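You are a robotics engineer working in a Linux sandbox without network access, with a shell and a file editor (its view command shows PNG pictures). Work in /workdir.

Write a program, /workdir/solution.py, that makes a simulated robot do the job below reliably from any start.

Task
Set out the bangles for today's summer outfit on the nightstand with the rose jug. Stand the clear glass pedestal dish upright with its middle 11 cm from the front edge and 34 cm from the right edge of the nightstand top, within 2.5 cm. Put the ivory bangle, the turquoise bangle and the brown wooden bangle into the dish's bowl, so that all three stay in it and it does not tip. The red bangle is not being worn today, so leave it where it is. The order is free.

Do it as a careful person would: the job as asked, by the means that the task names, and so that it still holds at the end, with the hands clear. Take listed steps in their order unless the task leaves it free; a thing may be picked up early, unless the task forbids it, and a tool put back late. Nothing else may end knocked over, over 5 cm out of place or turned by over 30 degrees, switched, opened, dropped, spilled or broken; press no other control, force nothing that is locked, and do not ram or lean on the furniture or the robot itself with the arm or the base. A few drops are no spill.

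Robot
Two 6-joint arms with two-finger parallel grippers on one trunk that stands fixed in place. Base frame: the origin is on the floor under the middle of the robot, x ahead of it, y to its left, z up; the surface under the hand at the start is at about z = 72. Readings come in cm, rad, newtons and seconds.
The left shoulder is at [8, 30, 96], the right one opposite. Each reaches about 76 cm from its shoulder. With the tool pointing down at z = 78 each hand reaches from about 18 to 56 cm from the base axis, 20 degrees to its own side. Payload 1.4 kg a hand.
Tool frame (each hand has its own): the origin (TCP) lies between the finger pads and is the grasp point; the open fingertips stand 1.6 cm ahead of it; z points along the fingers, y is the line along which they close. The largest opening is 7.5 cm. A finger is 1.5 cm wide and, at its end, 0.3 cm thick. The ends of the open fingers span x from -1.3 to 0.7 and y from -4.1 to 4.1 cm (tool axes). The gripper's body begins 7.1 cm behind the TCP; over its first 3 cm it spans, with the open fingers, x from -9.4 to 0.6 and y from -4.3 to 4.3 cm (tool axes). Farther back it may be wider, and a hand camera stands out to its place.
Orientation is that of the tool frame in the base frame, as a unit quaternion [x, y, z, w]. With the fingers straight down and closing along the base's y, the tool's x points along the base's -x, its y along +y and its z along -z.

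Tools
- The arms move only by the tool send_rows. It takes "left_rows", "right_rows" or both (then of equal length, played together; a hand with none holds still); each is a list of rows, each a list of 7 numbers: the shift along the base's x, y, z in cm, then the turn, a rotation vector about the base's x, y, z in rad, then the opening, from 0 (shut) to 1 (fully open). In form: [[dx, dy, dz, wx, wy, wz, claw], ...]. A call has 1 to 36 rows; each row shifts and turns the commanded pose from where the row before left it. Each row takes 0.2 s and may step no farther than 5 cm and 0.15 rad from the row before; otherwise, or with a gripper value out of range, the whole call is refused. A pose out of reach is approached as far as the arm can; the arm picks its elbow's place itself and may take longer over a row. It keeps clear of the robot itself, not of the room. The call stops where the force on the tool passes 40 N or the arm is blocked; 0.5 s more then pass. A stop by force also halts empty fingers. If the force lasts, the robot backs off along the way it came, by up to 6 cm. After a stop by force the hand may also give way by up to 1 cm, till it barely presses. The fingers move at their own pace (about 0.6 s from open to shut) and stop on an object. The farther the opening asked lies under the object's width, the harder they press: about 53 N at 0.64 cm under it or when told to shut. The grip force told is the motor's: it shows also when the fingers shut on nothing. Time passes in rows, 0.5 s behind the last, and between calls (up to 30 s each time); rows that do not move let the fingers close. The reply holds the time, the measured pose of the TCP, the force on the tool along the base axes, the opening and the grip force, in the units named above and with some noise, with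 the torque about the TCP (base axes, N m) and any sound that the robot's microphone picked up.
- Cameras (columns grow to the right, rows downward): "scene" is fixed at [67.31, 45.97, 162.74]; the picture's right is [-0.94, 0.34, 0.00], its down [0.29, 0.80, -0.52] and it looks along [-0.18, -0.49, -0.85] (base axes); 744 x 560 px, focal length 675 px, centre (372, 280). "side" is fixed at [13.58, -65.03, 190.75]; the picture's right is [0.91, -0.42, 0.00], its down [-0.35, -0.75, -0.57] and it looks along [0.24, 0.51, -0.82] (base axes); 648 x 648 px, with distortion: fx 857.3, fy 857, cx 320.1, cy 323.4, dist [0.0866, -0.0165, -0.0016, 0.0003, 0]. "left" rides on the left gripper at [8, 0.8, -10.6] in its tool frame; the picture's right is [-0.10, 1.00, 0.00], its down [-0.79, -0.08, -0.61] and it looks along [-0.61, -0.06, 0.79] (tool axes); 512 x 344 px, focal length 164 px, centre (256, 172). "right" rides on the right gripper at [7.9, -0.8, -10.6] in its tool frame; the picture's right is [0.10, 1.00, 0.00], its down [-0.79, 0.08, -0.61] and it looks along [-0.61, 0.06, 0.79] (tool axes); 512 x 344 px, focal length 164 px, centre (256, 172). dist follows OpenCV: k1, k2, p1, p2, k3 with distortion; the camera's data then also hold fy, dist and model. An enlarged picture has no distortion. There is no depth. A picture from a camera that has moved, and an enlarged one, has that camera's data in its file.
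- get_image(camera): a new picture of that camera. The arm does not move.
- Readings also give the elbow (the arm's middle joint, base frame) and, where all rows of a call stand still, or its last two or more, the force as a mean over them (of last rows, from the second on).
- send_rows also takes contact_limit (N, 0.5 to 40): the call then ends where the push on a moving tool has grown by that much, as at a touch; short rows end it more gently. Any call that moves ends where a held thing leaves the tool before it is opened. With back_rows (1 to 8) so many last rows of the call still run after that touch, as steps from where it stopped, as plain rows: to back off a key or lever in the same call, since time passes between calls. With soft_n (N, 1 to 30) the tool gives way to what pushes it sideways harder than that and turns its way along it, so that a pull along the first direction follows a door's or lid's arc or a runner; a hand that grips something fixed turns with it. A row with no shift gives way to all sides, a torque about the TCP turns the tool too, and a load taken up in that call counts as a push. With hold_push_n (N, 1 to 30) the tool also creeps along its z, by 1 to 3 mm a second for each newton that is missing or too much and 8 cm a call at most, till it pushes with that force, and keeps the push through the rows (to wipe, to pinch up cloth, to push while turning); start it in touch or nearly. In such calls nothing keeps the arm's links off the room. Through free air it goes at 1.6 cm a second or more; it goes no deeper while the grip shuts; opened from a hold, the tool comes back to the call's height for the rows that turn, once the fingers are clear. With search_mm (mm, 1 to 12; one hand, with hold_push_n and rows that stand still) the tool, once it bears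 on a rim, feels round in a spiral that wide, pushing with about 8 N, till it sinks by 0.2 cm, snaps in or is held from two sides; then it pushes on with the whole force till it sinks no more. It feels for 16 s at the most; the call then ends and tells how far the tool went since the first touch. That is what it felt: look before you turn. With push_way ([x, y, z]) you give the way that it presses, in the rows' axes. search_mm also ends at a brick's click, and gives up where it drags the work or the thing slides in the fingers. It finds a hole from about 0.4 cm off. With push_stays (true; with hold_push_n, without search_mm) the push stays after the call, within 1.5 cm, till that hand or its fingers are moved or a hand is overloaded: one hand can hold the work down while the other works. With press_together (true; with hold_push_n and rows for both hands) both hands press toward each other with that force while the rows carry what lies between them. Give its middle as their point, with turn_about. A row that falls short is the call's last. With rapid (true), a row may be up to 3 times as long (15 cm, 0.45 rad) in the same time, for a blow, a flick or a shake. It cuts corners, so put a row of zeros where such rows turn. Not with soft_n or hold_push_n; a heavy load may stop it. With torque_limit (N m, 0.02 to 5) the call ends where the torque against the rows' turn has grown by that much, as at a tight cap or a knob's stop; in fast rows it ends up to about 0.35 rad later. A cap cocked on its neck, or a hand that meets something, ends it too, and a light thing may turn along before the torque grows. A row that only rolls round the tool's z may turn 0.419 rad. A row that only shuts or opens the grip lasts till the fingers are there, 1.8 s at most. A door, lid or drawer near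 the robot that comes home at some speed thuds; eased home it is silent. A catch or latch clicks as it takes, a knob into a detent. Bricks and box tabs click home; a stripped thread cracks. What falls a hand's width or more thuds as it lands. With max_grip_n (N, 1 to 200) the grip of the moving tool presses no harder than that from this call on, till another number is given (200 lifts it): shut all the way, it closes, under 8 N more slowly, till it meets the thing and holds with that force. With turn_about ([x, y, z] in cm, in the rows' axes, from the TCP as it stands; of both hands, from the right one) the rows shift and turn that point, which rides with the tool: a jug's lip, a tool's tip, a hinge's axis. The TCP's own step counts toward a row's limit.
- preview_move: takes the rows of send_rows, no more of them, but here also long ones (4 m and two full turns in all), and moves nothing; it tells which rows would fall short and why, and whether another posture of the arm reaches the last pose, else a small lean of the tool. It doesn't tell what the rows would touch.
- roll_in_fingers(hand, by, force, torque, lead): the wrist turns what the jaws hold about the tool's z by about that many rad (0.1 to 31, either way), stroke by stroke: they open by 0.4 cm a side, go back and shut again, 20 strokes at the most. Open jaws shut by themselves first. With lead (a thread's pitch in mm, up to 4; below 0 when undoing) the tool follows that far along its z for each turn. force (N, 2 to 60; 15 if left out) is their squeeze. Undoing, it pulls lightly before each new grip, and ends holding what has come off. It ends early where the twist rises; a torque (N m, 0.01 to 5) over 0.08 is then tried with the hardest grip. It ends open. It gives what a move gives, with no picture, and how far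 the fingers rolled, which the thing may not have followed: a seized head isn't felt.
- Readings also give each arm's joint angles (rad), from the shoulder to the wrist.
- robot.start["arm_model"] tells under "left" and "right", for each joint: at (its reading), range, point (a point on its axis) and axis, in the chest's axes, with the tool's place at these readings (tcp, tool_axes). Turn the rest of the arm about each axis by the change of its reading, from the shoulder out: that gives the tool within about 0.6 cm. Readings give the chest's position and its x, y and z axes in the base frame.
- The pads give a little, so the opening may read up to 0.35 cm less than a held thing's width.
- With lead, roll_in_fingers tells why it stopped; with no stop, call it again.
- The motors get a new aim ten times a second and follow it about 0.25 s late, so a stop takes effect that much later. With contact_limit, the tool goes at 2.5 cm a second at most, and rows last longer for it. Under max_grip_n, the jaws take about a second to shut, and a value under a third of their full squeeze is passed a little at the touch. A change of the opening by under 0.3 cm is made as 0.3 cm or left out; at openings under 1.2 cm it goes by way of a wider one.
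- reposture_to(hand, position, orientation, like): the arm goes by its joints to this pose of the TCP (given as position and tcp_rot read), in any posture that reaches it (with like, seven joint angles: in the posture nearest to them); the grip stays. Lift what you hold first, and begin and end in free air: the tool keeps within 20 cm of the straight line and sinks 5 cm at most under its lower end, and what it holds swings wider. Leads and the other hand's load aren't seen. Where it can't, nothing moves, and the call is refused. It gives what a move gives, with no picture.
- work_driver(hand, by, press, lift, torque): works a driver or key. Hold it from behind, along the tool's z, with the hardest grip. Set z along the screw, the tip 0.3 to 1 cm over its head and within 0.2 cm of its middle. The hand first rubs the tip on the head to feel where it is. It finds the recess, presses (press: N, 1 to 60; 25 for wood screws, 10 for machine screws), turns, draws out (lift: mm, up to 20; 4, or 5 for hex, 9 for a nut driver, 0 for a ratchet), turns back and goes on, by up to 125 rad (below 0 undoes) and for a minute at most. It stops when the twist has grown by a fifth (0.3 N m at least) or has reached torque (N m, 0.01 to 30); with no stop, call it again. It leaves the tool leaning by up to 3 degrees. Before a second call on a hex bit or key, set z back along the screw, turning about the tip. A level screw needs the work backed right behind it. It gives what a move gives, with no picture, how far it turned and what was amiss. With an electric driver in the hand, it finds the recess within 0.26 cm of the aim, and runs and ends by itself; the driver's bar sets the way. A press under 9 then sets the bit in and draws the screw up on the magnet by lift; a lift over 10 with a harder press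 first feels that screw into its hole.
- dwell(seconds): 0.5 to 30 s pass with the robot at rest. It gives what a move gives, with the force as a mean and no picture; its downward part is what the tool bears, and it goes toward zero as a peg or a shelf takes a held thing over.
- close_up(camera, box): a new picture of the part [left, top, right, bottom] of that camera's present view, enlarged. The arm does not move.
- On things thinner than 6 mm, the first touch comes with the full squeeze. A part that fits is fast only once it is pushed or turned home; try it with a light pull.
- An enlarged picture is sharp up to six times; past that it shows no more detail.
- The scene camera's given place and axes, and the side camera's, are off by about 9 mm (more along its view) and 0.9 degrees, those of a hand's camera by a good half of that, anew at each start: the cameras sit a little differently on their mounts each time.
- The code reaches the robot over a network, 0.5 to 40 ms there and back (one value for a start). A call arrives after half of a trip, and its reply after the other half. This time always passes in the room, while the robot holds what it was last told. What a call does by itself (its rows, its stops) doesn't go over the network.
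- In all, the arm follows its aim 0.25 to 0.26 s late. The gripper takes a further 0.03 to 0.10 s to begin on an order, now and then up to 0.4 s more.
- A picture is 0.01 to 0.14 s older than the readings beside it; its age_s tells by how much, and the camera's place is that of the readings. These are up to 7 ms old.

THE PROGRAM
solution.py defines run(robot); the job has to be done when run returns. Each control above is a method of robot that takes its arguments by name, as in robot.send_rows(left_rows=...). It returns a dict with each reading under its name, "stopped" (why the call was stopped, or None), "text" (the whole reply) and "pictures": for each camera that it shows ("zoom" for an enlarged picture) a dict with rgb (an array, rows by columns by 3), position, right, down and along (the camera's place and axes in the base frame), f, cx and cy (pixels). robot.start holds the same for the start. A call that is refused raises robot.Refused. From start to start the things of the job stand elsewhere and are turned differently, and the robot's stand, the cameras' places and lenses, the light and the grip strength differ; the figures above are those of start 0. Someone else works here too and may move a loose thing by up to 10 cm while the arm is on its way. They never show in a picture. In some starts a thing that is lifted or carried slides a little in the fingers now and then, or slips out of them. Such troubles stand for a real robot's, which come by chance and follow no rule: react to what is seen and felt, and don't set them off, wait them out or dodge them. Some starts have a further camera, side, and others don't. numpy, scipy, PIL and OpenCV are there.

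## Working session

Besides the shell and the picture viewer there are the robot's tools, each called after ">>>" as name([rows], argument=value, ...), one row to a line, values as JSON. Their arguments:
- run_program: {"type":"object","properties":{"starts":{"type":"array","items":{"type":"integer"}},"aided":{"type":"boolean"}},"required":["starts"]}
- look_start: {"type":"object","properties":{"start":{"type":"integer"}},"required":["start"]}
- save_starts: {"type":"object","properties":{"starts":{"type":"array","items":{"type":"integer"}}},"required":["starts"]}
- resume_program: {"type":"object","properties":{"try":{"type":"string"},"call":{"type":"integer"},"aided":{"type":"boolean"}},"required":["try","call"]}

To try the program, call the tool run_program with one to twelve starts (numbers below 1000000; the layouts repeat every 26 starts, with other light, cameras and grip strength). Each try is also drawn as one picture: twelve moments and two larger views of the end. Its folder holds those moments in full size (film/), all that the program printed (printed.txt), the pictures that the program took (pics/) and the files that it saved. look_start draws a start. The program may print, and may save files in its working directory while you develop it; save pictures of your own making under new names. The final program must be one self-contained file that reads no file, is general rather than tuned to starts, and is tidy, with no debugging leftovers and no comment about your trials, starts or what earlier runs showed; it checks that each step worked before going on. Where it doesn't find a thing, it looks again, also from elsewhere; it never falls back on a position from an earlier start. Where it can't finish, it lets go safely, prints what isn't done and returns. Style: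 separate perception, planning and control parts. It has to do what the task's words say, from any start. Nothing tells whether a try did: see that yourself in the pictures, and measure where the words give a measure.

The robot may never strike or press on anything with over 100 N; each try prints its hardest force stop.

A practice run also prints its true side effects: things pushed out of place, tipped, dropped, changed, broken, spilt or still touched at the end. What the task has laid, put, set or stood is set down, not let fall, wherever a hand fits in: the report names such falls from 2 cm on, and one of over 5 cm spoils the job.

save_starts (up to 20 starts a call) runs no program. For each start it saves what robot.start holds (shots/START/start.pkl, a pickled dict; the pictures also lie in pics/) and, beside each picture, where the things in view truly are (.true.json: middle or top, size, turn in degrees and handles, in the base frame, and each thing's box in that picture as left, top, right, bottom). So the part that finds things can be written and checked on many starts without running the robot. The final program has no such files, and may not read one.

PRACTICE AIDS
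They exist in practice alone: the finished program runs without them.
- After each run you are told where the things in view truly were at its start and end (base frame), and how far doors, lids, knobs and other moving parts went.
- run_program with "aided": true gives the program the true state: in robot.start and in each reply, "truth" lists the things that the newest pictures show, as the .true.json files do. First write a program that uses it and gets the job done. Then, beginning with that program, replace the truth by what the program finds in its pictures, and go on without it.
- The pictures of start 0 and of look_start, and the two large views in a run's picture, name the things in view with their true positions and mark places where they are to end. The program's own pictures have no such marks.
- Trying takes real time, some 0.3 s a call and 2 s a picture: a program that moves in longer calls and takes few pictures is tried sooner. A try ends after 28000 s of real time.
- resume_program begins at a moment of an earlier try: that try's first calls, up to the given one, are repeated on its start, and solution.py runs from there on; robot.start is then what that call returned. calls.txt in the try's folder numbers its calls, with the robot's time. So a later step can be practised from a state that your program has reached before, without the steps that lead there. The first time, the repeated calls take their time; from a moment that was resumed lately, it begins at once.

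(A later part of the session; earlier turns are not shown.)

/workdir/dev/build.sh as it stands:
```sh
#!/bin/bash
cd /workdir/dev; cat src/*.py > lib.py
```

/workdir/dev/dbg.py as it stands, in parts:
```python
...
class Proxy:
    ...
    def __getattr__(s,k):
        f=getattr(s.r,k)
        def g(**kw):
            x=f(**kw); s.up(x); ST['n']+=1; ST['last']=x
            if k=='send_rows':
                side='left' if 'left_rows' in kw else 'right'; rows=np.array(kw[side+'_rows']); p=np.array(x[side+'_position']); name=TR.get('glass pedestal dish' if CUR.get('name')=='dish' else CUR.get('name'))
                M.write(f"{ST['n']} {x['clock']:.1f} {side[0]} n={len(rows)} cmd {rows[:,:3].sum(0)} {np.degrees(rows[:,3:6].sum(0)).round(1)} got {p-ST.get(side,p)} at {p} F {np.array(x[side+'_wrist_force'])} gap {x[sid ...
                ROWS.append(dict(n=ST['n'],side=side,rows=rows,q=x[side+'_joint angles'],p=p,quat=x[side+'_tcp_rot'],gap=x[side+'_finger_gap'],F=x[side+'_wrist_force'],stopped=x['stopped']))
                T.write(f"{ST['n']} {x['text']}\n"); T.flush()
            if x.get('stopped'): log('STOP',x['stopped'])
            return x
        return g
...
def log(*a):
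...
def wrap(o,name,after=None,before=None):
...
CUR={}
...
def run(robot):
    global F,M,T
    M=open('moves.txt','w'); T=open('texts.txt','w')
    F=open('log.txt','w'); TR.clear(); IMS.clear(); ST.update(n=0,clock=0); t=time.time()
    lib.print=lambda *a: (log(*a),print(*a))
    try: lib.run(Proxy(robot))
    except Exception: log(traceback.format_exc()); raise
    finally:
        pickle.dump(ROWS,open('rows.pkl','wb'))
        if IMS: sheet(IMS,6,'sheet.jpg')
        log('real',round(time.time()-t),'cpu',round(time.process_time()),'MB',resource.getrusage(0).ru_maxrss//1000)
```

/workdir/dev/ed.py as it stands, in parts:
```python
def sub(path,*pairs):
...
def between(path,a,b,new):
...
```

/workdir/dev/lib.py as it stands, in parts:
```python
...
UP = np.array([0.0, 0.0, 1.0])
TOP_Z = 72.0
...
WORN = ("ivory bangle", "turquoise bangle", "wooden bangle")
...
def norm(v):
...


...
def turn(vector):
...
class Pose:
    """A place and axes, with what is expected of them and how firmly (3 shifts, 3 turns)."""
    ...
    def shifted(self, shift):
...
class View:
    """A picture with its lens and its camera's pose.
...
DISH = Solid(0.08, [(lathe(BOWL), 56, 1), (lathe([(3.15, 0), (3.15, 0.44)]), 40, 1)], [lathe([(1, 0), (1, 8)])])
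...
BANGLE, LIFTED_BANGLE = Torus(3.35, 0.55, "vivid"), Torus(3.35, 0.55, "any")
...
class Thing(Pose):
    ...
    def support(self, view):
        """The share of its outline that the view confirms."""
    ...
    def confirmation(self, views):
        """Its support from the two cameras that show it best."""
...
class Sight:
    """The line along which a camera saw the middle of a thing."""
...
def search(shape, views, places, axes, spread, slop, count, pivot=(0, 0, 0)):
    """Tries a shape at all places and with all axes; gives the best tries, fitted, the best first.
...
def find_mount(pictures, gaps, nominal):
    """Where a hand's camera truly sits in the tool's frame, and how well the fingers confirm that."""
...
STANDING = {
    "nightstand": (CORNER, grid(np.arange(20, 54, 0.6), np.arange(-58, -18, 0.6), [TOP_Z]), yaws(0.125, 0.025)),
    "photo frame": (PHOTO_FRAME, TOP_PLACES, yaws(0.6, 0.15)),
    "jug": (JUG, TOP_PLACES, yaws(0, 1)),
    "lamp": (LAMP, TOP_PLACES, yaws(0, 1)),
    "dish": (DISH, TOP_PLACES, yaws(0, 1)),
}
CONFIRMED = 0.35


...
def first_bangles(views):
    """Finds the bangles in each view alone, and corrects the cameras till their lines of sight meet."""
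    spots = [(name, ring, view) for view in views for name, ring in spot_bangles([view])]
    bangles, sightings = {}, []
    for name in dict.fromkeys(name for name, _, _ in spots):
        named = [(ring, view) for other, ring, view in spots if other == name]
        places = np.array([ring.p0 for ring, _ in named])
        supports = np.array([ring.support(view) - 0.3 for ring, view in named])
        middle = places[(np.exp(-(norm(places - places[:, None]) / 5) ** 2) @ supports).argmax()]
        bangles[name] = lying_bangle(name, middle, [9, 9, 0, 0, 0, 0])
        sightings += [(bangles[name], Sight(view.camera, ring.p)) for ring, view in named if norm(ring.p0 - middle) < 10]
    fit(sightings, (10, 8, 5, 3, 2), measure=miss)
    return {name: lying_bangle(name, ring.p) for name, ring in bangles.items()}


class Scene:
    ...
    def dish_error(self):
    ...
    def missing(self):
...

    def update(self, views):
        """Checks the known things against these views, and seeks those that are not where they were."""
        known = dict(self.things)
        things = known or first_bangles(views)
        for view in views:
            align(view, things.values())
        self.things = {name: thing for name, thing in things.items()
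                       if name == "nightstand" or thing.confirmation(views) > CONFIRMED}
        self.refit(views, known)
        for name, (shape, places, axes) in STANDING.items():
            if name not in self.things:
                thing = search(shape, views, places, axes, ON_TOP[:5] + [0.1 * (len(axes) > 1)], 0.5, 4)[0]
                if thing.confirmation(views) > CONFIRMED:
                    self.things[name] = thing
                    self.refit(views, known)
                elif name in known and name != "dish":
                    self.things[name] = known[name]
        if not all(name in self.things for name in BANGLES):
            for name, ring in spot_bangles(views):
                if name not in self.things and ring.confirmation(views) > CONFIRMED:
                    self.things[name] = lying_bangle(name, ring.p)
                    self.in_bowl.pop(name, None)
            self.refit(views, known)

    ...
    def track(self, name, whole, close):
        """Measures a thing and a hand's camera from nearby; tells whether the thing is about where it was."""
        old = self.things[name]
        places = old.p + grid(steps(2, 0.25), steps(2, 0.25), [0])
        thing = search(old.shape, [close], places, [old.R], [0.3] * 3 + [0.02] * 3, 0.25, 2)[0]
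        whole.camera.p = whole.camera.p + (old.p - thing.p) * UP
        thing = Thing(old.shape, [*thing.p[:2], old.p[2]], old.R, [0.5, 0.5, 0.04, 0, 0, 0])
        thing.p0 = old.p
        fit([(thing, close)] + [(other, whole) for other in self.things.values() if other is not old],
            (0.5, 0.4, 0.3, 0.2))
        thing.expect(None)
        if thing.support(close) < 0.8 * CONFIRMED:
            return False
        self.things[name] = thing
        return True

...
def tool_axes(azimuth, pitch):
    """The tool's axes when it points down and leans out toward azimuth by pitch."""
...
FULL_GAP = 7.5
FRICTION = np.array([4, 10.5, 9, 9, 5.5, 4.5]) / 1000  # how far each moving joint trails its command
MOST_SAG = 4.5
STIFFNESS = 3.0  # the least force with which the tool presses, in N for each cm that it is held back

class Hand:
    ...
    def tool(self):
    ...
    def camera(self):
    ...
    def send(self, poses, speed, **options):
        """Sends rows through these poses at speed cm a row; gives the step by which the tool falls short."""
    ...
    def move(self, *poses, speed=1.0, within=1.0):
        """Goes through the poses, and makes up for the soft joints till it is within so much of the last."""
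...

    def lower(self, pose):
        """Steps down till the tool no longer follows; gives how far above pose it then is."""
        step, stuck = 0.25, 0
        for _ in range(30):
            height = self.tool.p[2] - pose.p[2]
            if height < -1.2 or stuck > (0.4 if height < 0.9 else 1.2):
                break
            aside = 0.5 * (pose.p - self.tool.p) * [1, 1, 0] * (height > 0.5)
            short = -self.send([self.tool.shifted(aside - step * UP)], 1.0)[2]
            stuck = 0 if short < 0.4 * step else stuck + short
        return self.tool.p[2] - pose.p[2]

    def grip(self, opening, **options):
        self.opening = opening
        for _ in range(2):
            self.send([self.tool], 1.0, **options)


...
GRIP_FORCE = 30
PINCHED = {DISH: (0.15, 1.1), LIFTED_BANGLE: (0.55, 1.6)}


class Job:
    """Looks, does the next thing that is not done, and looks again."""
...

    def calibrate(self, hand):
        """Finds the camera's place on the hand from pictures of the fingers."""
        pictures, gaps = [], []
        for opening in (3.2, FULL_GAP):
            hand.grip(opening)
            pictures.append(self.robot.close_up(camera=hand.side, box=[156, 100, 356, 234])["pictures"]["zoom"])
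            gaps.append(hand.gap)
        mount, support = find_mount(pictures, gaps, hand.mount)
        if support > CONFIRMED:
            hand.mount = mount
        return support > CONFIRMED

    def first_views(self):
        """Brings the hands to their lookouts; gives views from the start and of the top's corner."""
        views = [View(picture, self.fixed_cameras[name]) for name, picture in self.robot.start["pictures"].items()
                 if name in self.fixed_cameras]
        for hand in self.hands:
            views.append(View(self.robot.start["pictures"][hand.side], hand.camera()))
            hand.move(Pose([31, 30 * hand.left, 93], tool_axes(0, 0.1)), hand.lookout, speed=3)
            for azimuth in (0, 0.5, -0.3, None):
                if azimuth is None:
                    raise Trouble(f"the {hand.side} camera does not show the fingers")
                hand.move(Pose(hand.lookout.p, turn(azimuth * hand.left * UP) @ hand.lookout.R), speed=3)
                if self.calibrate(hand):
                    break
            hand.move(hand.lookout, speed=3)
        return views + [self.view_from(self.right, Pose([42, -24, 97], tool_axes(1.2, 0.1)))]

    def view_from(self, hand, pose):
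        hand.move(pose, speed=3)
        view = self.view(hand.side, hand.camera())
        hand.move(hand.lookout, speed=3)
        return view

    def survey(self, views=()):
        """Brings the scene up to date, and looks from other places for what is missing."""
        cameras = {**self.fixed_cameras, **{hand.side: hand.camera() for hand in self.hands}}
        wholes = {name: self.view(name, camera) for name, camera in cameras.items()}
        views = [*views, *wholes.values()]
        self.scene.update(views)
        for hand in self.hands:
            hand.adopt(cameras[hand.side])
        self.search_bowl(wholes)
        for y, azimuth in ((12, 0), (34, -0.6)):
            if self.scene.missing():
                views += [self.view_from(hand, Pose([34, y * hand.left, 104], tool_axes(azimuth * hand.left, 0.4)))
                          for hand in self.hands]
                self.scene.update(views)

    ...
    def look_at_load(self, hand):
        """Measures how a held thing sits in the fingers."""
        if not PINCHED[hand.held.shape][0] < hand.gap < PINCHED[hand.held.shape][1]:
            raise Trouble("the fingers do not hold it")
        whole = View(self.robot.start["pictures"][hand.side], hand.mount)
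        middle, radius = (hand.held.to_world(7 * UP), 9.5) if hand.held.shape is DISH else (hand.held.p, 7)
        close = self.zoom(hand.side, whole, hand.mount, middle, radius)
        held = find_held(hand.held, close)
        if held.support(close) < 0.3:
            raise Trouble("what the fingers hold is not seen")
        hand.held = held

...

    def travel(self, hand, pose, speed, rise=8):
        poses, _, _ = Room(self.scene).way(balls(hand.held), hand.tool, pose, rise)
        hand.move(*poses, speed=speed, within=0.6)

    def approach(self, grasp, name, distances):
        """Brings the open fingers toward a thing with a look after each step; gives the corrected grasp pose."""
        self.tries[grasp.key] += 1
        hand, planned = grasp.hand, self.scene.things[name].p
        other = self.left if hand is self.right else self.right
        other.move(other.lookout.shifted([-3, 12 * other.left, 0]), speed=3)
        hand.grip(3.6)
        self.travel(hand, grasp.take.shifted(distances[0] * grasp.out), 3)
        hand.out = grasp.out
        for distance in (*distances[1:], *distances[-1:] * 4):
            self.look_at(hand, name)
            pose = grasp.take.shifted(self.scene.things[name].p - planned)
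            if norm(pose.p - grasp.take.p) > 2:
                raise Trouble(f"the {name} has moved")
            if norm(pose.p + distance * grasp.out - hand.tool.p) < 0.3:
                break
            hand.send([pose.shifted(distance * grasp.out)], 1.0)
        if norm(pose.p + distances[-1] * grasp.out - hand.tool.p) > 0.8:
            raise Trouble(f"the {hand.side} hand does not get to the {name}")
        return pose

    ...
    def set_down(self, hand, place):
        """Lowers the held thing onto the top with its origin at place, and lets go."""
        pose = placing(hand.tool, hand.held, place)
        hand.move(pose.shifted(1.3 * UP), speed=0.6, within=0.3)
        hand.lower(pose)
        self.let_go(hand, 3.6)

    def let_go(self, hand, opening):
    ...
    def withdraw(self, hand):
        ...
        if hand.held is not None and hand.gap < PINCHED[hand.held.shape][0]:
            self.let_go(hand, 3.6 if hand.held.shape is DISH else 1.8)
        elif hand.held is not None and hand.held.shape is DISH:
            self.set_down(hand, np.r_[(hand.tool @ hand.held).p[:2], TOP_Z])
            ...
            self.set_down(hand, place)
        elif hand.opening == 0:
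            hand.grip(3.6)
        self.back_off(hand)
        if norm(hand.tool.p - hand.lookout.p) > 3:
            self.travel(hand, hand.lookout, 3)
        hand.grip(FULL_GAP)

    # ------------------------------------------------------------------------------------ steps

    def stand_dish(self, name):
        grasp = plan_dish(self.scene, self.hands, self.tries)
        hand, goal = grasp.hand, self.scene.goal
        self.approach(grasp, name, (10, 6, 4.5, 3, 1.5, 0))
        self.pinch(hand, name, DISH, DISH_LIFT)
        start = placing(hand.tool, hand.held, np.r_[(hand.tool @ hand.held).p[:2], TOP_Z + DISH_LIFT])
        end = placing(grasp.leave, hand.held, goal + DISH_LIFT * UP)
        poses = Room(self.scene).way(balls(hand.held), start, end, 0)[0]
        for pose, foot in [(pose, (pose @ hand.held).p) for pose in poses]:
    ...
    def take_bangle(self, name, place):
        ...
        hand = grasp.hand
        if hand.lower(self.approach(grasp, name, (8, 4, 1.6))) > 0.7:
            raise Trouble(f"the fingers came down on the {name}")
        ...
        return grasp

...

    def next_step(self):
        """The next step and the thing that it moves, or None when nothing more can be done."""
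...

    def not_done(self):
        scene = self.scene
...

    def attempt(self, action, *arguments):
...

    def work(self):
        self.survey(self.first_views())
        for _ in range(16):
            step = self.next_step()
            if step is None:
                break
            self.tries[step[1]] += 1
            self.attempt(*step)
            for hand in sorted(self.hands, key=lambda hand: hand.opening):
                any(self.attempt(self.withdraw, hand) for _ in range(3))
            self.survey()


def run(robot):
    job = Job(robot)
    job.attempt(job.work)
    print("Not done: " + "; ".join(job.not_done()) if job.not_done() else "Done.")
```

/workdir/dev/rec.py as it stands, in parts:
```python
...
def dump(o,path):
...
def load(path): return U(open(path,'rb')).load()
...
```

View /workdir/view/a.png

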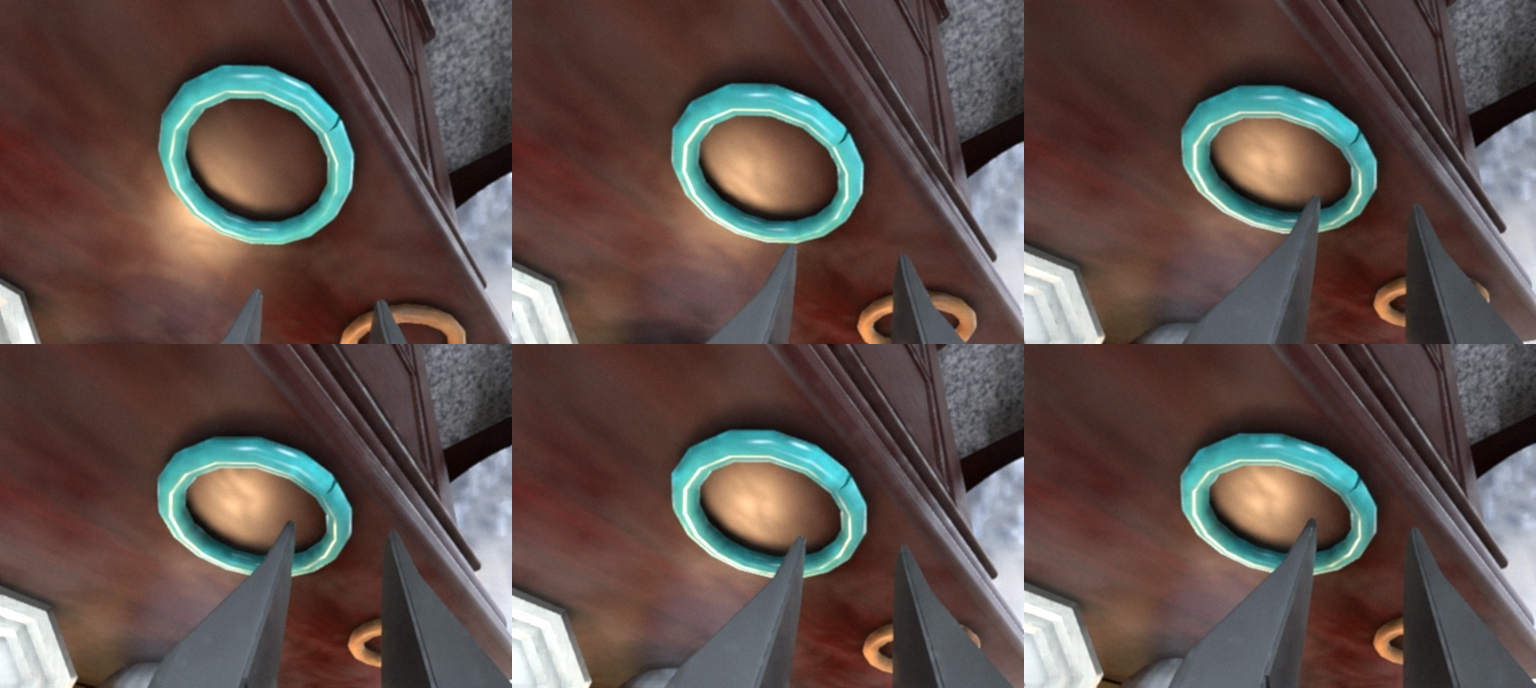

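```bash
cd /workdir && cp solution.py dev/fallback_v4.py && cat > dev/stub.py <<'E'
import sys; sys.path.insert(0,'/workdir/dev')
from dbg import run
E
cp dev/stub.py solution.py; cat dev/ed.py; cat dev/mv.sh
```

```text
def sub(path,*pairs):
    path='/workdir/dev/src/'+path+'.py' if '/' not in path else path
    s=open(path).read()
    for a,b in pairs:
        assert s.count(a)==1,(path,a,s.count(a))
        s=s.replace(a,b)
    open(path,'w').write(s)
def between(path,a,b,new):
    path='/workdir/dev/src/'+path+'.py' if '/' not in path else path
    s=open(path).read(); assert s.count(a)==1,(a,s.count(a)); i=s.index(a); j=s.index(b,i+1) if b else len(s)
    open(path,'w').write(s[:i]+new+s[j:])
awk -v a=$2 -v b=$3 '/^[0-9]/{p=($1>=a && $1<=b); if(p) printf "\n%s",$0; next} p{printf "%s",$0}' /workdir/runs/$1/moves.txt | sed -e 's/  */ /g' -e 's/\[ /[/g' -e 's/ \]/]/g' -e 's/ n=/ n/' -e 's/got \[[^]]*\] //' | cut -d' ' -f1,4- ; echo
```

>>> run_program(starts=[103], aided=true)

```text
start 103: the program ran to its end; ended at 255 s after 264 calls; force stops 0; side effects: none; picture: runs/019_start103/film.png
truly, at the start (base frame, cm): glass pedestal dish middle [68.0, -6.5, 78.4], turned -90.0 degrees; right nightstand top top [45.0, -0.5, 72.0], turned -90.0 degrees; ivory bangle middle [38.5, -15.9, 72.5], turned -89.0 degrees; glass compote top [68.0, -6.5, 80.9], turned -90.0 degrees; turquoise bangle middle [40.3, 8.9, 72.5], turned 179.0 degrees; wooden bangle middle [41.1, 23.4, 72.5], turned 105.0 degrees; red bangle middle [42.0, -28.0, 72.6], turned -90.0 degrees; dried petal ball middle [64.5, -25.5, 84.8], turned -90.0 degrees; right bedside lamp middle [62.8, 20.9, 89.4], turned -90.0 degrees; lace doily middle [60.5, -25.5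, 72.0], its own corners [[55.0, -15.2, 72.1], [50.2, -31.0, 72.1], [70.8, -31.0, 72.1], [70.9, -20.0, 72.1]], 100% lying open; rose jug middle [65.1, -27.1, 79.0], turned -70.0 degrees; white octagonal photo frame middle [61.6, 3.4, 81.5], turned -93.0 degrees; right lamp switch middle [69.2, 16.4, 77.1], turned to 12.0 degrees (shut -12.0, open 12.0)
truly, at the end (base frame, cm): glass pedestal dish middle [48.0, -2.9, 78.4], turned -76.0 degrees; right nightstand top top [45.0, -0.5, 72.0], turned -90.0 degrees; ivory bangle middle [48.0, -3.1, 83.1], turned -75.0 degrees; glass compote top [48.0, -2.9, 80.9], turned -76.0 degrees; turquoise bangle middle [47.7, -2.7, 84.0], turned -178.0 degrees; wooden bangle middle [47.8, -2.5, 85.0], turned 86.0 degrees; red bangle middle [42.0, -28.0, 72.6], turned -90.0 degrees; dried petal ball middle [64.5, -25.5, 84.8], turned -90.0 degrees; right bedside lamp middle [62.8, 20.9, 89.4], turned -90.0 degrees; rose jug middle [65.1, -27.1, 79.0], turned -70.0 degrees; white octagonal photo frame middle [61.6, 3.4, 81.5], turned -93.0 degrees; lace doily middle [60.5, -25.5, 72.0], its own corners [[55.0, -15.2, 72.1], [50.2, -31.0, 72.1], [70.8, -31.0, 72.1], [70.9, -20.0, 72.1]], 100% lying open; right lamp switch middle [69.2, 16.4, 77.1], turned to 12.0 degrees (shut -12.0, open 12.0)
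truly, parts that move: right lamp switch turns from -12 (shut) to 12 (open) degrees: 12 at the start, 12 to 12 on the way, 12 at the end; right felt-lined drawer slides from 0 (shut) to 270 (open) mm: 0 at the start, 0 to 0 on the way, 0 at the end; right pull-out tray slides from 0 (shut) to 260 (open) mm: 0 at the start, 0 to 0 on the way, 0 at the end; upper right bedside drawer slides from 0 (shut) to 300 (open) mm: 0 at the start, 0 to 0 on the way, 0 at the end
Done.
```

```bash
cd /workdir && cat > solution.py <<'E'
import numpy as np
def run(robot):
    s=robot.start
    print(s['right_position'],s['right_tcp_rot'],s['right_wrist_force'],s['right_finger_gap'], s['right_joint angles'])
    robot.close_up(camera='right',box=[156,100,356,234])
    for i in range(7):
        r=robot.send_rows(right_rows=[[0,0,-0.25,0,0,0,3.6/7.5]])
        print(r['right_position'],r['right_wrist_force'])
    robot.close_up(camera='right',box=[156,100,356,234])
E
grep -h "lower" runs/01[679]_*/log.txt | grep -v "gap 0" | awk '{print $4}' | sort -n | tr '\n' ' '
```

```text
-0.15 -0.07 -0.06 -0.06 -0.05 -0.05 -0.04 -0.03 -0.02 -0.02 -0.02 -0.02 -0.02 -0.01 -0.01 -0.01 -0.00 -0.00 -0.00 0.02 0.02 0.02 0.03 0.03 0.03 0.04 0.04 0.05 0.05 0.05 0.05 0.05 0.05 0.06 0.06 0.06 0.06 0.07 0.07 0.07 0.07 0.09 0.11 0.11 0.11 0.12 0.13 0.15 0.17 0.21 0.22 
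```

>>> resume_program(try="018_start103", call=178)

```text
start 103: the program ran to its end; ended at 180 s after 9 calls; force stops 0; side effects: none; picture: runs/020_start103/film.png
truly, at the start (base frame, cm): glass pedestal dish middle [68.0, -6.5, 78.4], turned -90.0 degrees; right nightstand top top [45.0, -0.5, 72.0], turned -90.0 degrees; ivory bangle middle [38.5, -15.9, 72.5], turned -89.0 degrees; glass compote top [68.0, -6.5, 80.9], turned -90.0 degrees; turquoise bangle middle [40.3, 8.9, 72.5], turned 179.0 degrees; wooden bangle middle [41.1, 23.4, 72.5], turned 105.0 degrees; red bangle middle [42.0, -28.0, 72.6], turned -90.0 degrees; dried petal ball middle [64.5, -25.5, 84.8], turned -90.0 degrees; right bedside lamp middle [62.8, 20.9, 89.4], turned -90.0 degrees; lace doily middle [60.5, -25.5, 72.0], its own corners [[55.0, -15.2, 72.1], [50.2, -31.0, 72.1], [70.8, -31.0, 72.1], [70.9, -20.0, 72.1]], 100% lying open; rose jug middle [65.1, -27.1, 79.0], turned -70.0 degrees; white octagonal photo frame middle [61.6, 3.4, 81.5], turned -93.0 degrees; right lamp switch middle [69.2, 16.4, 77.1], turned to 12.0 degrees (shut -12.0, open 12.0)
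truly, at the end (base frame, cm): glass pedestal dish middle [47.5, -2.9, 78.4], turned -73.0 degrees; right nightstand top top [45.0, -0.5, 72.0], turned -90.0 degrees; ivory bangle middle [47.5, -3.0, 83.1], turned -101.0 degrees; glass compote top [47.5, -2.9, 80.9], turned -73.0 degrees; turquoise bangle middle [40.3, 8.9, 72.5], turned 179.0 degrees; wooden bangle middle [41.1, 23.4, 72.5], turned 105.0 degrees; right felt-lined drawer middle [53.3, -0.5, 64.1], slid to 0.0 (shut 0.0, open 27.0); white octagonal photo frame middle [61.6, 3.4, 81.5], turned -93.0 degrees; right pull-out tray middle [57.8, -0.5, 58.3], slid to 0.0 (shut 0.0, open 26.0); right bedside lamp middle [62.8, 20.9, 89.4], turned -90.0 degrees; right lamp switch middle [69.2, 16.4, 77.1], turned to 12.0 degrees (shut -12.0, open 12.0); upper right bedside drawer middle [53.6, -0.5, 40.7], slid to 0.0 (shut 0.0, open 30.0); red bangle middle [42.0, -28.0, 72.6], turned -90.0 degrees; lace doily middle [60.5, -25.5, 72.0], its own corners [[55.0, -15.2, 72.1], [50.2, -31.0, 72.1], [70.8, -31.0, 72.1], [70.9, -20.0, 72.1]], 100% lying open
truly, parts that move: right lamp switch turns from -12 (shut) to 12 (open) degrees: 12 at the start, 12 to 12 on the way, 12 at the end; right pull-out tray slides from 0 (shut) to 260 (open) mm: 0 at the start, 0 to 0 on the way, 0 at the end; upper right bedside drawer slides from 0 (shut) to 300 (open) mm: 0 at the start, 0 to 0 on the way, 0 at the end; right felt-lined drawer slides from 0 (shut) to 270 (open) mm: 0 at the start, 0 to 0 on the way, 0 at the end
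[37.3, 11.48, 74.85] [-0.375, 0.912, 0.084, 0.144] [-6.5, -9.2, 2.1] 3.6 [0.913, 1.059, 0.0, 1.157, 0.592, 1.569, 0.131]
[37.29, 11.55, 74.74] [-5.4, -8.1, 2.2]
[37.33, 11.54, 74.53] [-2.0, -1.4, 1.7]
[37.3, 11.51, 74.26] [-2.5, -2.4, 1.5]
[37.35, 11.59, 74.08] [-3.0, -4.1, 2.1]
[37.35, 11.59, 74.07] [-3.0, -5.2, 3.3]
[37.35, 11.59, 74.06] [-4.3, -5.7, 3.9]
[37.35, 11.6, 74.06] [-2.4, -3.3, 5.1]
```

```bash
cd /workdir/dev && cp stub.py ../solution.py && cp -r src src_v4 && grep -h "lower" ../runs/01[679]_*/log.txt | grep "gap 0" | awk '{print $4}' | sort -n | tr '\n' ' '; echo; cat fake.py p2.py
```

```text
0.17 0.24 0.27 0.37 0.38 0.38 0.45 0.51 0.51 0.52 0.63 0.63 0.66 0.68 0.74 0.76 0.80 
import lib, numpy as np
from lib import *
from common import load
class R: pass
def hands(n=0):
    r=R(); r.start=load(n)[0]; return Hand(r,'left'),Hand(r,'right')
def scene(tx,ty,rings={}):
    s=Scene(); o=np.array([tx,ty,72.])
    s.things={'nightstand':Thing(CORNER,o+[-9,-37,0]),'photo frame':Thing(PHOTO_FRAME,o+[12.03,4.17,0],turn(-0.052*UP)),'jug':Thing(JUG,o+[19.5,-25,0]),'lamp':Thing(LAMP,o+[17.8,21.4,0]),'dish':Thing(DISH,o+[23,-6,0]),'red bangle':Thing(BANGLES['red bangle'],o+[-3,-27.5,0.65])}
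    for k,p in rings.items(): s.things[k]=Thing(BANGLE,[p[0],p[1],72.55])
    return s
def layout(n):
    T=load(n)[1]; c=T['right nightstand top'].get('top') or T['right nightstand top']['centre']
    return scene(c[0],c[1],{k:T[k]['centre'] for k in WORN if k in T})
from fake import *
H=hands()
for tx,ty in ((50,-5.5),(50,4.5)):
    print(tx,ty)
    for dx in (5,3,0):
        row=[]
        for dy in (6,3,0,-3,-6):
            s=scene(tx,ty); d=s.things['dish']; d.p=d.p+[dx,dy,0]
            c=Room(s,'dish').distance(d.to_world(LOAD_POINTS[DISH])).min()
            if c<0.45: row.append('%-28s'%'-'); continue
            try:
                g=plan_dish(s,H,Counter()); room=Room(s,'dish'); held=g.take.inverse()@d
                cl=room.way(balls(Thing(DISH,held.p,held.R)),g.take.shifted(DISH_LIFT*UP),g.leave.shifted(DISH_LIFT*UP),0)[2]
                row.append('%-28s'%('%.1f %s %.1f %.2f %+d w%.1f'%(c,g.key[1][0],*g.key[2:],cl)))
            except Trouble: row.append('%-28s'%('%.1f NONE'%c))
        print('  ',dx,*row)
```

```bash
cd /workdir && for d in runs/01[679]_*; do grep -A1 "lower.*gap 0" $d/log.txt | sed -e 's/tool.*off/off/' | tr '\n' ' ' | cut -c1-220; echo; done; n=$(grep "lower.*gap 0" runs/017_start41/log.txt | sed 's/\[\([0-9]*\) .*/\1/'); dev/mv.sh 017_start41 $((n-8)) $((n+3))
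```

```text
[82 93s] lower 0.17 off [0.27 0.14 0.17] TRUE [47.2, -3.0, 78.5] 2 [82 93s] before let go [47.09 -3.01 72.01] tilt 1.3 TRUE [47.2, -3.0, 78.5] 2 

[78 90s] lower 0.38 off [0.14 0.11 0.38] TRUE [47.1, 2.1, 78.5] 1 [78 90s] before let go [47.52  2.29 72.01] tilt 0.8 TRUE [47.1, 2.1, 78.5] 1 

[91 100s] lower 0.66 off [0.15 0.04 0.66] TRUE [46.9, 2.0, 78.6] 4 [91 100s] before let go [47.38  1.16 72.37] tilt 1.2 TRUE [46.9, 2.0, 78.6] 4 

[88 93s] lower 0.45 off [0.25 0.23 0.45] TRUE [42.3, 1.9, 78.5] 2 [88 93s] before let go [42.76  1.43 72.14] tilt 1.0 TRUE [42.3, 1.9, 78.5] 2 

[85 96s] lower 0.51 off [0.18 0.1  0.51] TRUE [47.3, 1.8, 78.5] 1 [85 96s] before let go [46.99  1.55 72.1 ] tilt 0.7 TRUE [47.3, 1.8, 78.5] 1 

[91 98s] lower 0.27 off [0.25 0.11 0.27] TRUE [47.2, -3.1, 78.5] 1 [91 98s] before let go [48.08 -3.2  72.13] tilt 0.6 TRUE [47.2, -3.1, 78.5] 1 

[77 89s] lower 0.51 off [0.17 0.03 0.51] TRUE [47.1, -3.1, 78.6] 2 [77 89s] before let go [47.23 -3.33 72.1 ] tilt 1.5 TRUE [47.1, -3.1, 78.6] 2 

[89 94s] lower 0.24 off [0.36 0.16 0.24] TRUE [47.4, -8.0, 78.5] 2 [89 94s] before let go [47.53 -8.04 72.14] tilt 1.9 TRUE [47.4, -8.0, 78.5] 2 

[110 128s] lower 0.76 off [0.1  0.19 0.76] TRUE [52.2, -8.1, 78.6] 3 [110 128s] before let go [52.12 -8.35 72.25] tilt 1.2 TRUE [52.2, -8.1, 78.6] 3 

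[80 92s] lower 0.38 off [0.15 0.13 0.38] TRUE [47.3, -3.1, 78.5] 2 [80 92s] before let go [47.61 -3.12 72.05] tilt 1.1 TRUE [47.3, -3.1, 78.5] 2 

[78 91s] lower 0.63 off [0.2  0.09 0.63] TRUE [47.1, -2.9, 78.6] 2 [78 91s] before let go [47.1  -3.16 72.17] tilt 1.2 TRUE [47.1, -2.9, 78.6] 2 

[85 97s] lower 0.37 off [0.07 0.06 0.37] TRUE [47.0, -3.1, 78.5] 1 [85 97s] before let go [47.17 -3.38 72.  ] tilt 0.9 TRUE [47.0, -3.1, 78.5] 1 

[77 89s] lower 0.52 off [0.23 0.09 0.52] TRUE [42.2, -3.1, 78.5] 2 [77 89s] before let go [42.66 -3.22 72.16] tilt 1.3 TRUE [42.2, -3.1, 78.5] 2 

[78 91s] lower 0.63 off [0.16 0.06 0.63] TRUE [42.1, -8.2, 78.6] 3 [78 91s] before let go [42.19 -8.34 72.16] tilt 1.4 TRUE [42.1, -8.2, 78.6] 3 

[78 89s] lower 0.68 off [0.2  0.17 0.68] TRUE [42.1, 2.2, 78.6] 4 [78 89s] before let go [42.55  2.1  72.4 ] tilt 1.7 TRUE [42.1, 2.2, 78.6] 4 

[79 93s] lower 0.74 off [0.14 0.08 0.74] TRUE [47.1, -7.9, 78.6] 4 [79 93s] before let go [47.35 -8.1  72.39] tilt 1.2 TRUE [47.1, -7.9, 78.6] 4 

[80 84s] lower 0.80 off [0.24 0.11 0.8 ] TRUE [47.7, -3.0, 78.6] 3 [80 84s] before let go [47.88 -3.05 72.53] tilt 1.4 TRUE [47.7, -3.0, 78.6] 3 


70 n8 cmd [-2.93 3.92 -0.66] [0.5 1.4 2.1] at [40.28 -12.72 84.97] F [2.3 -0.2 -3.9] gap 0.43 ([41.8, -8.6, 79.2], 1) short [0.11 0.14 0.05] [0.5 -0.3 -0.2]
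73 n2 cmd [0.16 -0.07 -0.61] [1. -0.3 0.] at [40.42 -12.64 84.9] F [0.6 0.5 2.3] gap 0.43 ([41.9, -8.2, 79.3], 2) short [-0.09 -0.07 -0.1] [-0.2 0.3 -0.1]
74 n1 cmd [-0.05 -0.04 -0.25] [0. 0. 0.] at [40.34 -12.68 84.54] F [1.3 0.6 0.3] gap 0.43 ([41.8, -8.3, 78.9], 2) short [0.03 0. 0.11] [0.1 -0.3 -0.]
75 n1 cmd [-0.01 -0.02 -0.25] [0. 0. 0.] at [40.41 -12.68 84.39] F [-0.2 1.2 0.7] gap 0.43 ([41.9, -8.3, 78.7], 2) short [-0.08 -0.02 -0.1] [-0.1 0.2 0.]
76 n1 cmd [-0.04 -0.02 -0.25] [0. 0. 0.] at [40.37 -12.71 84.18] F [-0.4 0.2 1.7] gap 0.43 ([41.8, -8.3, 78.5], 2) short [-0. 0.01 -0.04] [0. 0. 0.]
77 n1 cmd [-0.02 -0. -0.25] [0. 0. 0.] at [40.54 -12.61 84.14] F [1.5 0.5 1.8] gap 0.43 ([42.1, -8.2, 78.6], 2) short [-0.19 -0.1 -0.21] [-0.4 0.6 -0.]
78 n1 cmd [-0.11 -0.05 -0.25] [0. 0. 0.] at [40.49 -12.65 84.13] F [-3.6 -1.2 4.8] gap 0.43 ([42.1, -8.2, 78.6], 3) short [-0.06 -0.01 -0.24] [-0.2 0.3 -0.]
79 n1 cmd [0. 0. 0.] [0. 0. 0.] at [40.46 -12.6 84.12] F [-0.6 -0.3 -1.1] gap 3.64 ([42.4, -8.1, 78.4], 0) short [0.03 -0.05 0.01] [0.1 -0. -0.1]
80 n1 cmd [0. 0. 0.] [0. 0. 0.] at [40.46 -12.6 84.12] F [0.2 0.6 -0.3] gap 3.64 ([42.4, -8.1, 78.4], 0) short [0. 0. 0.] [0. 0. 0.]
81 n9 cmd [-4.92 -1.06 3.82] [-0.2 -0.3 -0.1] at [36.24 -13.34 88.35] F [4.1 0.4 -3.] gap 3.64 ([42.4, -8.1, 78.4], 0) short [-0.56 -0.33 -0.76] [-1.5 1.9 0.4]
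```

```bash
cd /workdir && python - <<'E'
import re,glob,collections,numpy as np
D=collections.defaultdict(list); T=collections.defaultdict(list)
for f in sorted(glob.glob('runs/01[5679]_*/log.txt')):
    first=True
    for l in open(f):
        if '] update' in l:
            for k,v in re.findall(r'([a-z ]{3,5})\[[^\]]*\](\d\.\d\d)',l): D[(k.strip(),first)].append(float(v))
            first=False
        m=re.search(r'track (.*?) (True|False) \[.*?\] (\d\.\d\d)',l)
        if m: T[m[1],m[2]].append(float(m[3]))
        m=re.search(r'held (\d\.\d\d) \[(.*?)\]',l)
        if m: T['held',np.linalg.norm([float(x) for x in m[2].split()])>6].append(float(m[1]))
        m=re.search(r'support \[(.*)\]',l)
        if m: T['bowl',0].append(max(float(x) for x in m[1].split(',')))
        m=re.search(r'mount \[.*\] (.*)',l)
        if m: T['mount',0].append(float(m[1]))
for k in sorted(D): print(k,len(D[k]),np.percentile(D[k],[0,5,50]).round(2))
for k in T: print(k,len(T[k]),np.percentile(T[k],[0,1,5,50,100]).round(2))
E
```

```text
('dish', False) 126 [0.51 0.57 0.63]
('dish', True) 23 [0.45 0.5  0.61]
('ivory', False) 64 [0.42 0.85 0.93]
('ivory', True) 22 [0.87 0.87 0.92]
('jug', False) 126 [0.42 0.45 0.53]
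('jug', True) 23 [0.47 0.48 0.54]
('lamp', False) 126 [0.44 0.47 0.54]
('lamp', True) 23 [0.48 0.49 0.55]
('night', False) 126 [0.42 0.55 0.68]
('night', True) 23 [0.57 0.62 0.7 ]
('photo', False) 126 [0.44 0.49 0.66]
('photo', True) 23 [0.6  0.62 0.78]
('red b', False) 126 [0.73 0.77 0.85]
('red b', True) 23 [0.79 0.82 0.9 ]
('turqu', False) 85 [0.6  0.77 0.88]
('turqu', True) 23 [0.76 0.76 0.87]
('woode', False) 103 [0.53 0.65 0.77]
('woode', True) 23 [0.42 0.69 0.79]
('mount', 0) 46 [0.57 0.58 0.59 0.7  0.81]
('dish', 'True') 461 [0.38 0.43 0.47 0.63 0.83]
('held', np.True_) 147 [0.32 0.36 0.42 0.57 0.76]
('ivory bangle', 'True') 72 [0.56 0.6  0.64 0.76 0.87]
('held', np.False_) 253 [0.39 0.44 0.48 0.56 0.75]
('bowl', 0) 64 [0.41 0.49 0.58 0.71 0.81]
('turquoise bangle', 'True') 75 [0.58 0.58 0.61 0.71 0.8 ]
('wooden bangle', 'True') 71 [0.54 0.55 0.58 0.67 0.76]
('dish', 'False') 1 [0.08 0.08 0.08 0.08 0.08]
```

```bash
cd /workdir/dev && python - <<'E'
from ed import *
sub('h_hand',
('''MOST_SAG = 4.5
''','''MOST_SAG = 4.5  # how far the tool may fall short of its command in free air
'''),
('''    def lower(self, pose):
        """Steps down till the tool no longer follows; gives how far above pose it then is."""
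''','''    def lower(self, pose, near):
        """Steps down till the tool no longer follows; gives how far above pose it then is.

        Within near of pose a short halt counts as the touch; higher up it may be the joints' friction.
        """
'''),
('(0.4 if height < 0.9 else 1.2)','(0.4 if height < near else 1.2)'),
('''PINCHED = {DISH: (0.15, 1.1), LIFTED_BANGLE: (0.55, 1.6)}
''','''PINCHED = {DISH: (0.15, 1.1), LIFTED_BANGLE: (0.55, 1.6)}  # the openings at which a thing is held
WIDE, NARROW = 3.6, 1.8  # openings round a wall or a band; the narrow one is for a bowl that is not empty
MOST_TRIES = 6
'''),
('''        if held.support(close) < 0.3:''','''        if held.support(close) < LIKELY:'''),
('''        hand.lower(pose)
        self.let_go(hand, 3.6)
''','''        hand.lower(pose, 0.9)
        self.let_go(hand, self.opening_for(hand.held.shape))
'''),
('''        hand.grip(3.6)
        self.travel(hand, grasp.take''','''        hand.grip(self.opening_for(self.scene.things[name].shape))
        self.travel(hand, grasp.take'''),
('''    def travel(self, hand, pose, speed, rise=8):''','''    def opening_for(self, shape):
        return NARROW if shape is DISH and self.scene.in_bowl else WIDE

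    def travel(self, hand, pose, speed, rise=8):'''),
('''            self.let_go(hand, 3.6 if hand.held.shape is DISH else 1.8)
''','''            self.let_go(hand, self.opening_for(DISH) if hand.held.shape is DISH else NARROW)
'''),
('''        elif hand.opening == 0:
            hand.grip(3.6)
''','''        elif hand.opening == 0:
            hand.grip(self.opening_for(DISH))
'''),
('''        hand.grip(FULL_GAP)

    # ---''','''        hand.grip(FULL_GAP)

    def come_clear(self, hand):
        """Withdraws a hand; where it cannot, the hand lowers its load as far as that goes and lets go."""
        if any(self.attempt(self.withdraw, hand) for _ in range(2)):
            return
        if hand.held is not None:
            self.attempt(hand.move, hand.tool.shifted((TOP_Z - (hand.tool @ hand.held).p[2]) * UP))
            self.attempt(self.let_go, hand, NARROW)
        self.attempt(self.withdraw, hand)

    # ---'''),
('if hand.lower(self.approach(grasp, name, (8, 4, 1.6))) > 0.7:','if hand.lower(self.approach(grasp, name, (8, 4, 1.6)), 0.45) > 0.7:'),
)
between('h_hand','    def calibrate(self, hand):','    def view_from(self','''    def calibrate(self, hand):
        """Finds the camera's place on the hand from pictures of the fingers, if need be on another background."""
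        mounts = []
        for azimuth in (0, 0.5, -0.3):
            hand.move(Pose(hand.lookout.p, turn(azimuth * hand.left * UP) @ hand.lookout.R), speed=3)
            pictures, gaps = [], []
            for opening in (3.2, FULL_GAP):
                hand.grip(opening)
                pictures.append(self.robot.close_up(camera=hand.side, box=[156, 100, 356, 234])["pictures"]["zoom"])
                gaps.append(hand.gap)
            mounts.append(find_mount(pictures, gaps, hand.mount))
            if mounts[-1][1] > CONFIRMED:
                break
        hand.mount = max(mounts, key=lambda entry: entry[1])[0]
        hand.move(hand.lookout, speed=3)

    def first_survey(self):
        """Brings the hands to their lookouts; surveys also by the start's views and one of the top's corner."""
        pictures = self.robot.start["pictures"]
        views = [View(pictures[name], camera) for name, camera in self.fixed_cameras.items()]
        for hand in self.hands:
            views.append(View(pictures[hand.side], hand.camera()))
            hand.move(Pose([31, 30 * hand.left, 93], tool_axes(0, 0.1)), hand.lookout, speed=3)
            self.calibrate(hand)
        self.survey([*views, self.view_from(self.right, Pose([42, -24, 97], tool_axes(1.2, 0.1)))])

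''')
sub('h_hand',
('''        for y, azimuth in ((12, 0), (34, -0.6)):''','''        for y, azimuth, least in ((12, 0, CONFIRMED), (34, -0.6, LIKELY)):'''),
('''                self.scene.update(views)

    def search_bowl''','''                self.scene.update(views, least)

    def search_bowl'''))
between('h_hand','    def next_step(self):','    def not_done','''    def open_steps(self):
        """The steps that can be done now, each with the thing that it moves."""
        scene = self.scene
        if any(name in STANDING for name in scene.missing()):
            return []
        lying = sorted((name for name in WORN if name in scene.things), key=self.tries.__getitem__)
        if scene.dish_error() < (2.1 if scene.in_bowl or self.tries["dish"] > 2 else 1.2):
            steps = [(self.lay_bangle, name) for name in lying]
        else:
            steps = [(self.clear_bangle, name) for name in lying if norm(scene.things[name].p - scene.goal) < 9.5]
            steps = steps or [(self.stand_dish, "dish")]
        return [(action, name) for action, name in steps if self.tries[name] < MOST_TRIES]

'''.replace('steps = ','todo = ').replace('= steps or','= todo or').replace('in steps if','in todo if'))
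between('h_hand','    def work(self):',None,'''    def work(self):
        self.attempt(self.first_survey)
        while todo := self.open_steps():
            action, name = todo[0]
            self.tries[name] += 1
            self.attempt(action, name)
            for hand in sorted(self.hands, key=lambda hand: hand.opening):
                self.come_clear(hand)
            self.attempt(self.survey)


def run(robot):
    job = Job(robot)
    job.work()
    print("Not done: " + "; ".join(job.not_done()) if job.not_done() else "Done.")
''')
sub('e_survey',
('CONFIRMED = 0.35\n','CONFIRMED, LIKELY = 0.35, 0.26  # shares of an outline that the pictures have to show\n'),
('    def update(self, views):','    def update(self, views, least=CONFIRMED):'),
('''                if thing.confirmation(views) > CONFIRMED:
                    self.things[name] = thing''','''                if thing.confirmation(views) > least:
                    self.things[name] = thing'''),
('if thing.support(close) < 0.8 * CONFIRMED:','if thing.support(close) < LIKELY:'))
E
./build.sh; python -c "import lib, dbg"; awk 'length>120{print FILENAME": "FNR": "length}' lib.py
```

```text
lib.py: 531: 121
```

```bash
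cd /workdir/dev && python - <<'E'
from ed import *
between('h_hand','        step, stuck = 0.25, 0\n','    def grip(self','''        step, stuck = 0.25, 0
        while (height := self.tool.p[2] - pose.p[2]) > -1.2 and stuck <= (0.4 if height < near else 1.2):
            aside = 0.5 * (pose.p - self.tool.p) * [1, 1, 0] * (height > 0.5)
            short = -self.send([self.tool.shifted(aside - step * UP)], 1.0)[2]
            stuck = 0 if short < 0.4 * step else stuck + short
        return height

''')
sub('h_hand',('self.attempt(hand.move, hand.tool.shifted((TOP_Z - (hand.tool @ hand.held).p[2]) * UP))','self.attempt(hand.lower, hand.tool.shifted((TOP_Z - (hand.tool @ hand.held).p[2]) * UP), 0.9)'))
sub('e_survey',('''        sightings += [(bangles[name], Sight(view.camera, ring.p)) for ring, view in named if norm(ring.p0 - middle) < 10]
''','''        sightings += [(bangles[name], Sight(view.camera, ring.p))
                      for ring, view in named if norm(ring.p0 - middle) < 10]
'''))
sub('/workdir/dev/dbg.py',
('''        f=getattr(s.r,k)
''','''        f=getattr(s.r,k)
        if k=='send_rows': f=injected(f)
'''),
('F=None\n','''F=None
import json
INJ={}
def injected(f):
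    def g(**kw):
        side='left' if 'left_rows' in kw else 'right'; rows=kw[side+'_rows']; h=CUR.get('hand')
        ring=h is not None and h.side==side and h.held is not None and h.held.shape is not DISH
        dish=h is not None and h.side==side and h.held is not None and h.held.shape is DISH
        if ring and INJ.get('drop') and len(rows)>8 and CUR['name'] in INJ['drop']:
            frac=INJ['drop'].pop(CUR['name']); n=max(1,int(frac*len(rows))); log('INJECT drop',frac)
            f(**{side+'_rows':rows[:n]}); f(**{side+'_rows':[[0]*6+[0.3]]}); x=dict(f(**{side+'_rows':[[0]*7]})); x['stopped']='the held thing has left the tool'; return x
        if ring and INJ.get('loosen') and len(rows)>8 and CUR['name'] in INJ['loosen']:
            n=INJ['loosen'].pop(CUR['name']); log('INJECT loosen',n)
            x=f(**kw,max_grip_n=n); return f(**{side+'_rows':[[0]*7]},max_grip_n=30)
        if dish and INJ.get('dishdrop') and len(rows)>4:
            INJ['dishdrop'][0]-=1
            if INJ['dishdrop'][0]<=0:
                INJ['dishdrop'].pop(0); log('INJECT dishdrop')
                f(**{side+'_rows':rows[:len(rows)//2]+[r[:6]+[0.2] for r in rows[len(rows)//2:len(rows)//2+2]]}); x=dict(f(**{side+'_rows':[[0]*7]})); x['stopped']='the held thing has left the tool'; return x
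        return f(**kw)
    return g
def goal_shift(j):
    if 'goal' in INJ and len(j.scene.in_bowl)>=INJ['goal'][0]:
        _,a,b=INJ.pop('goal'); lib.GOAL_FROM_FRONT+=a; lib.GOAL_FROM_RIGHT+=b; log('INJECT goal',a,b)
wrap_later=[goal_shift]
'''),
('def run(robot):\n','wrap(Job,"open_steps",None,goal_shift)\ndef run(robot):\n'),
("    lib.print=","    INJ.clear(); CUR.clear(); lib.GOAL_FROM_FRONT,lib.GOAL_FROM_RIGHT=11.0,34.0\n    q=json.load(open('/workdir/dev/inject.json'))\n    if q: INJ.update(q.pop(0)); json.dump(q,open('/workdir/dev/inject.json','w')); log('INJ',INJ,os.getcwd())\n    lib.print="))
E
./build.sh; python -c "import lib, dbg"; cat > inject.json <<'E'
[{"drop":{"ivory bangle":0.3,"turquoise bangle":0.7,"wooden bangle":1.0}},
 {"goal":[3,-1,-3]},
 {"dishdrop":[2,3],"loosen":{"ivory bangle":2,"turquoise bangle":1,"wooden bangle":3}},
 {"goal":[0,0,6],"drop":{"ivory bangle":1.0}}]
E
```

```text
(no output)
```

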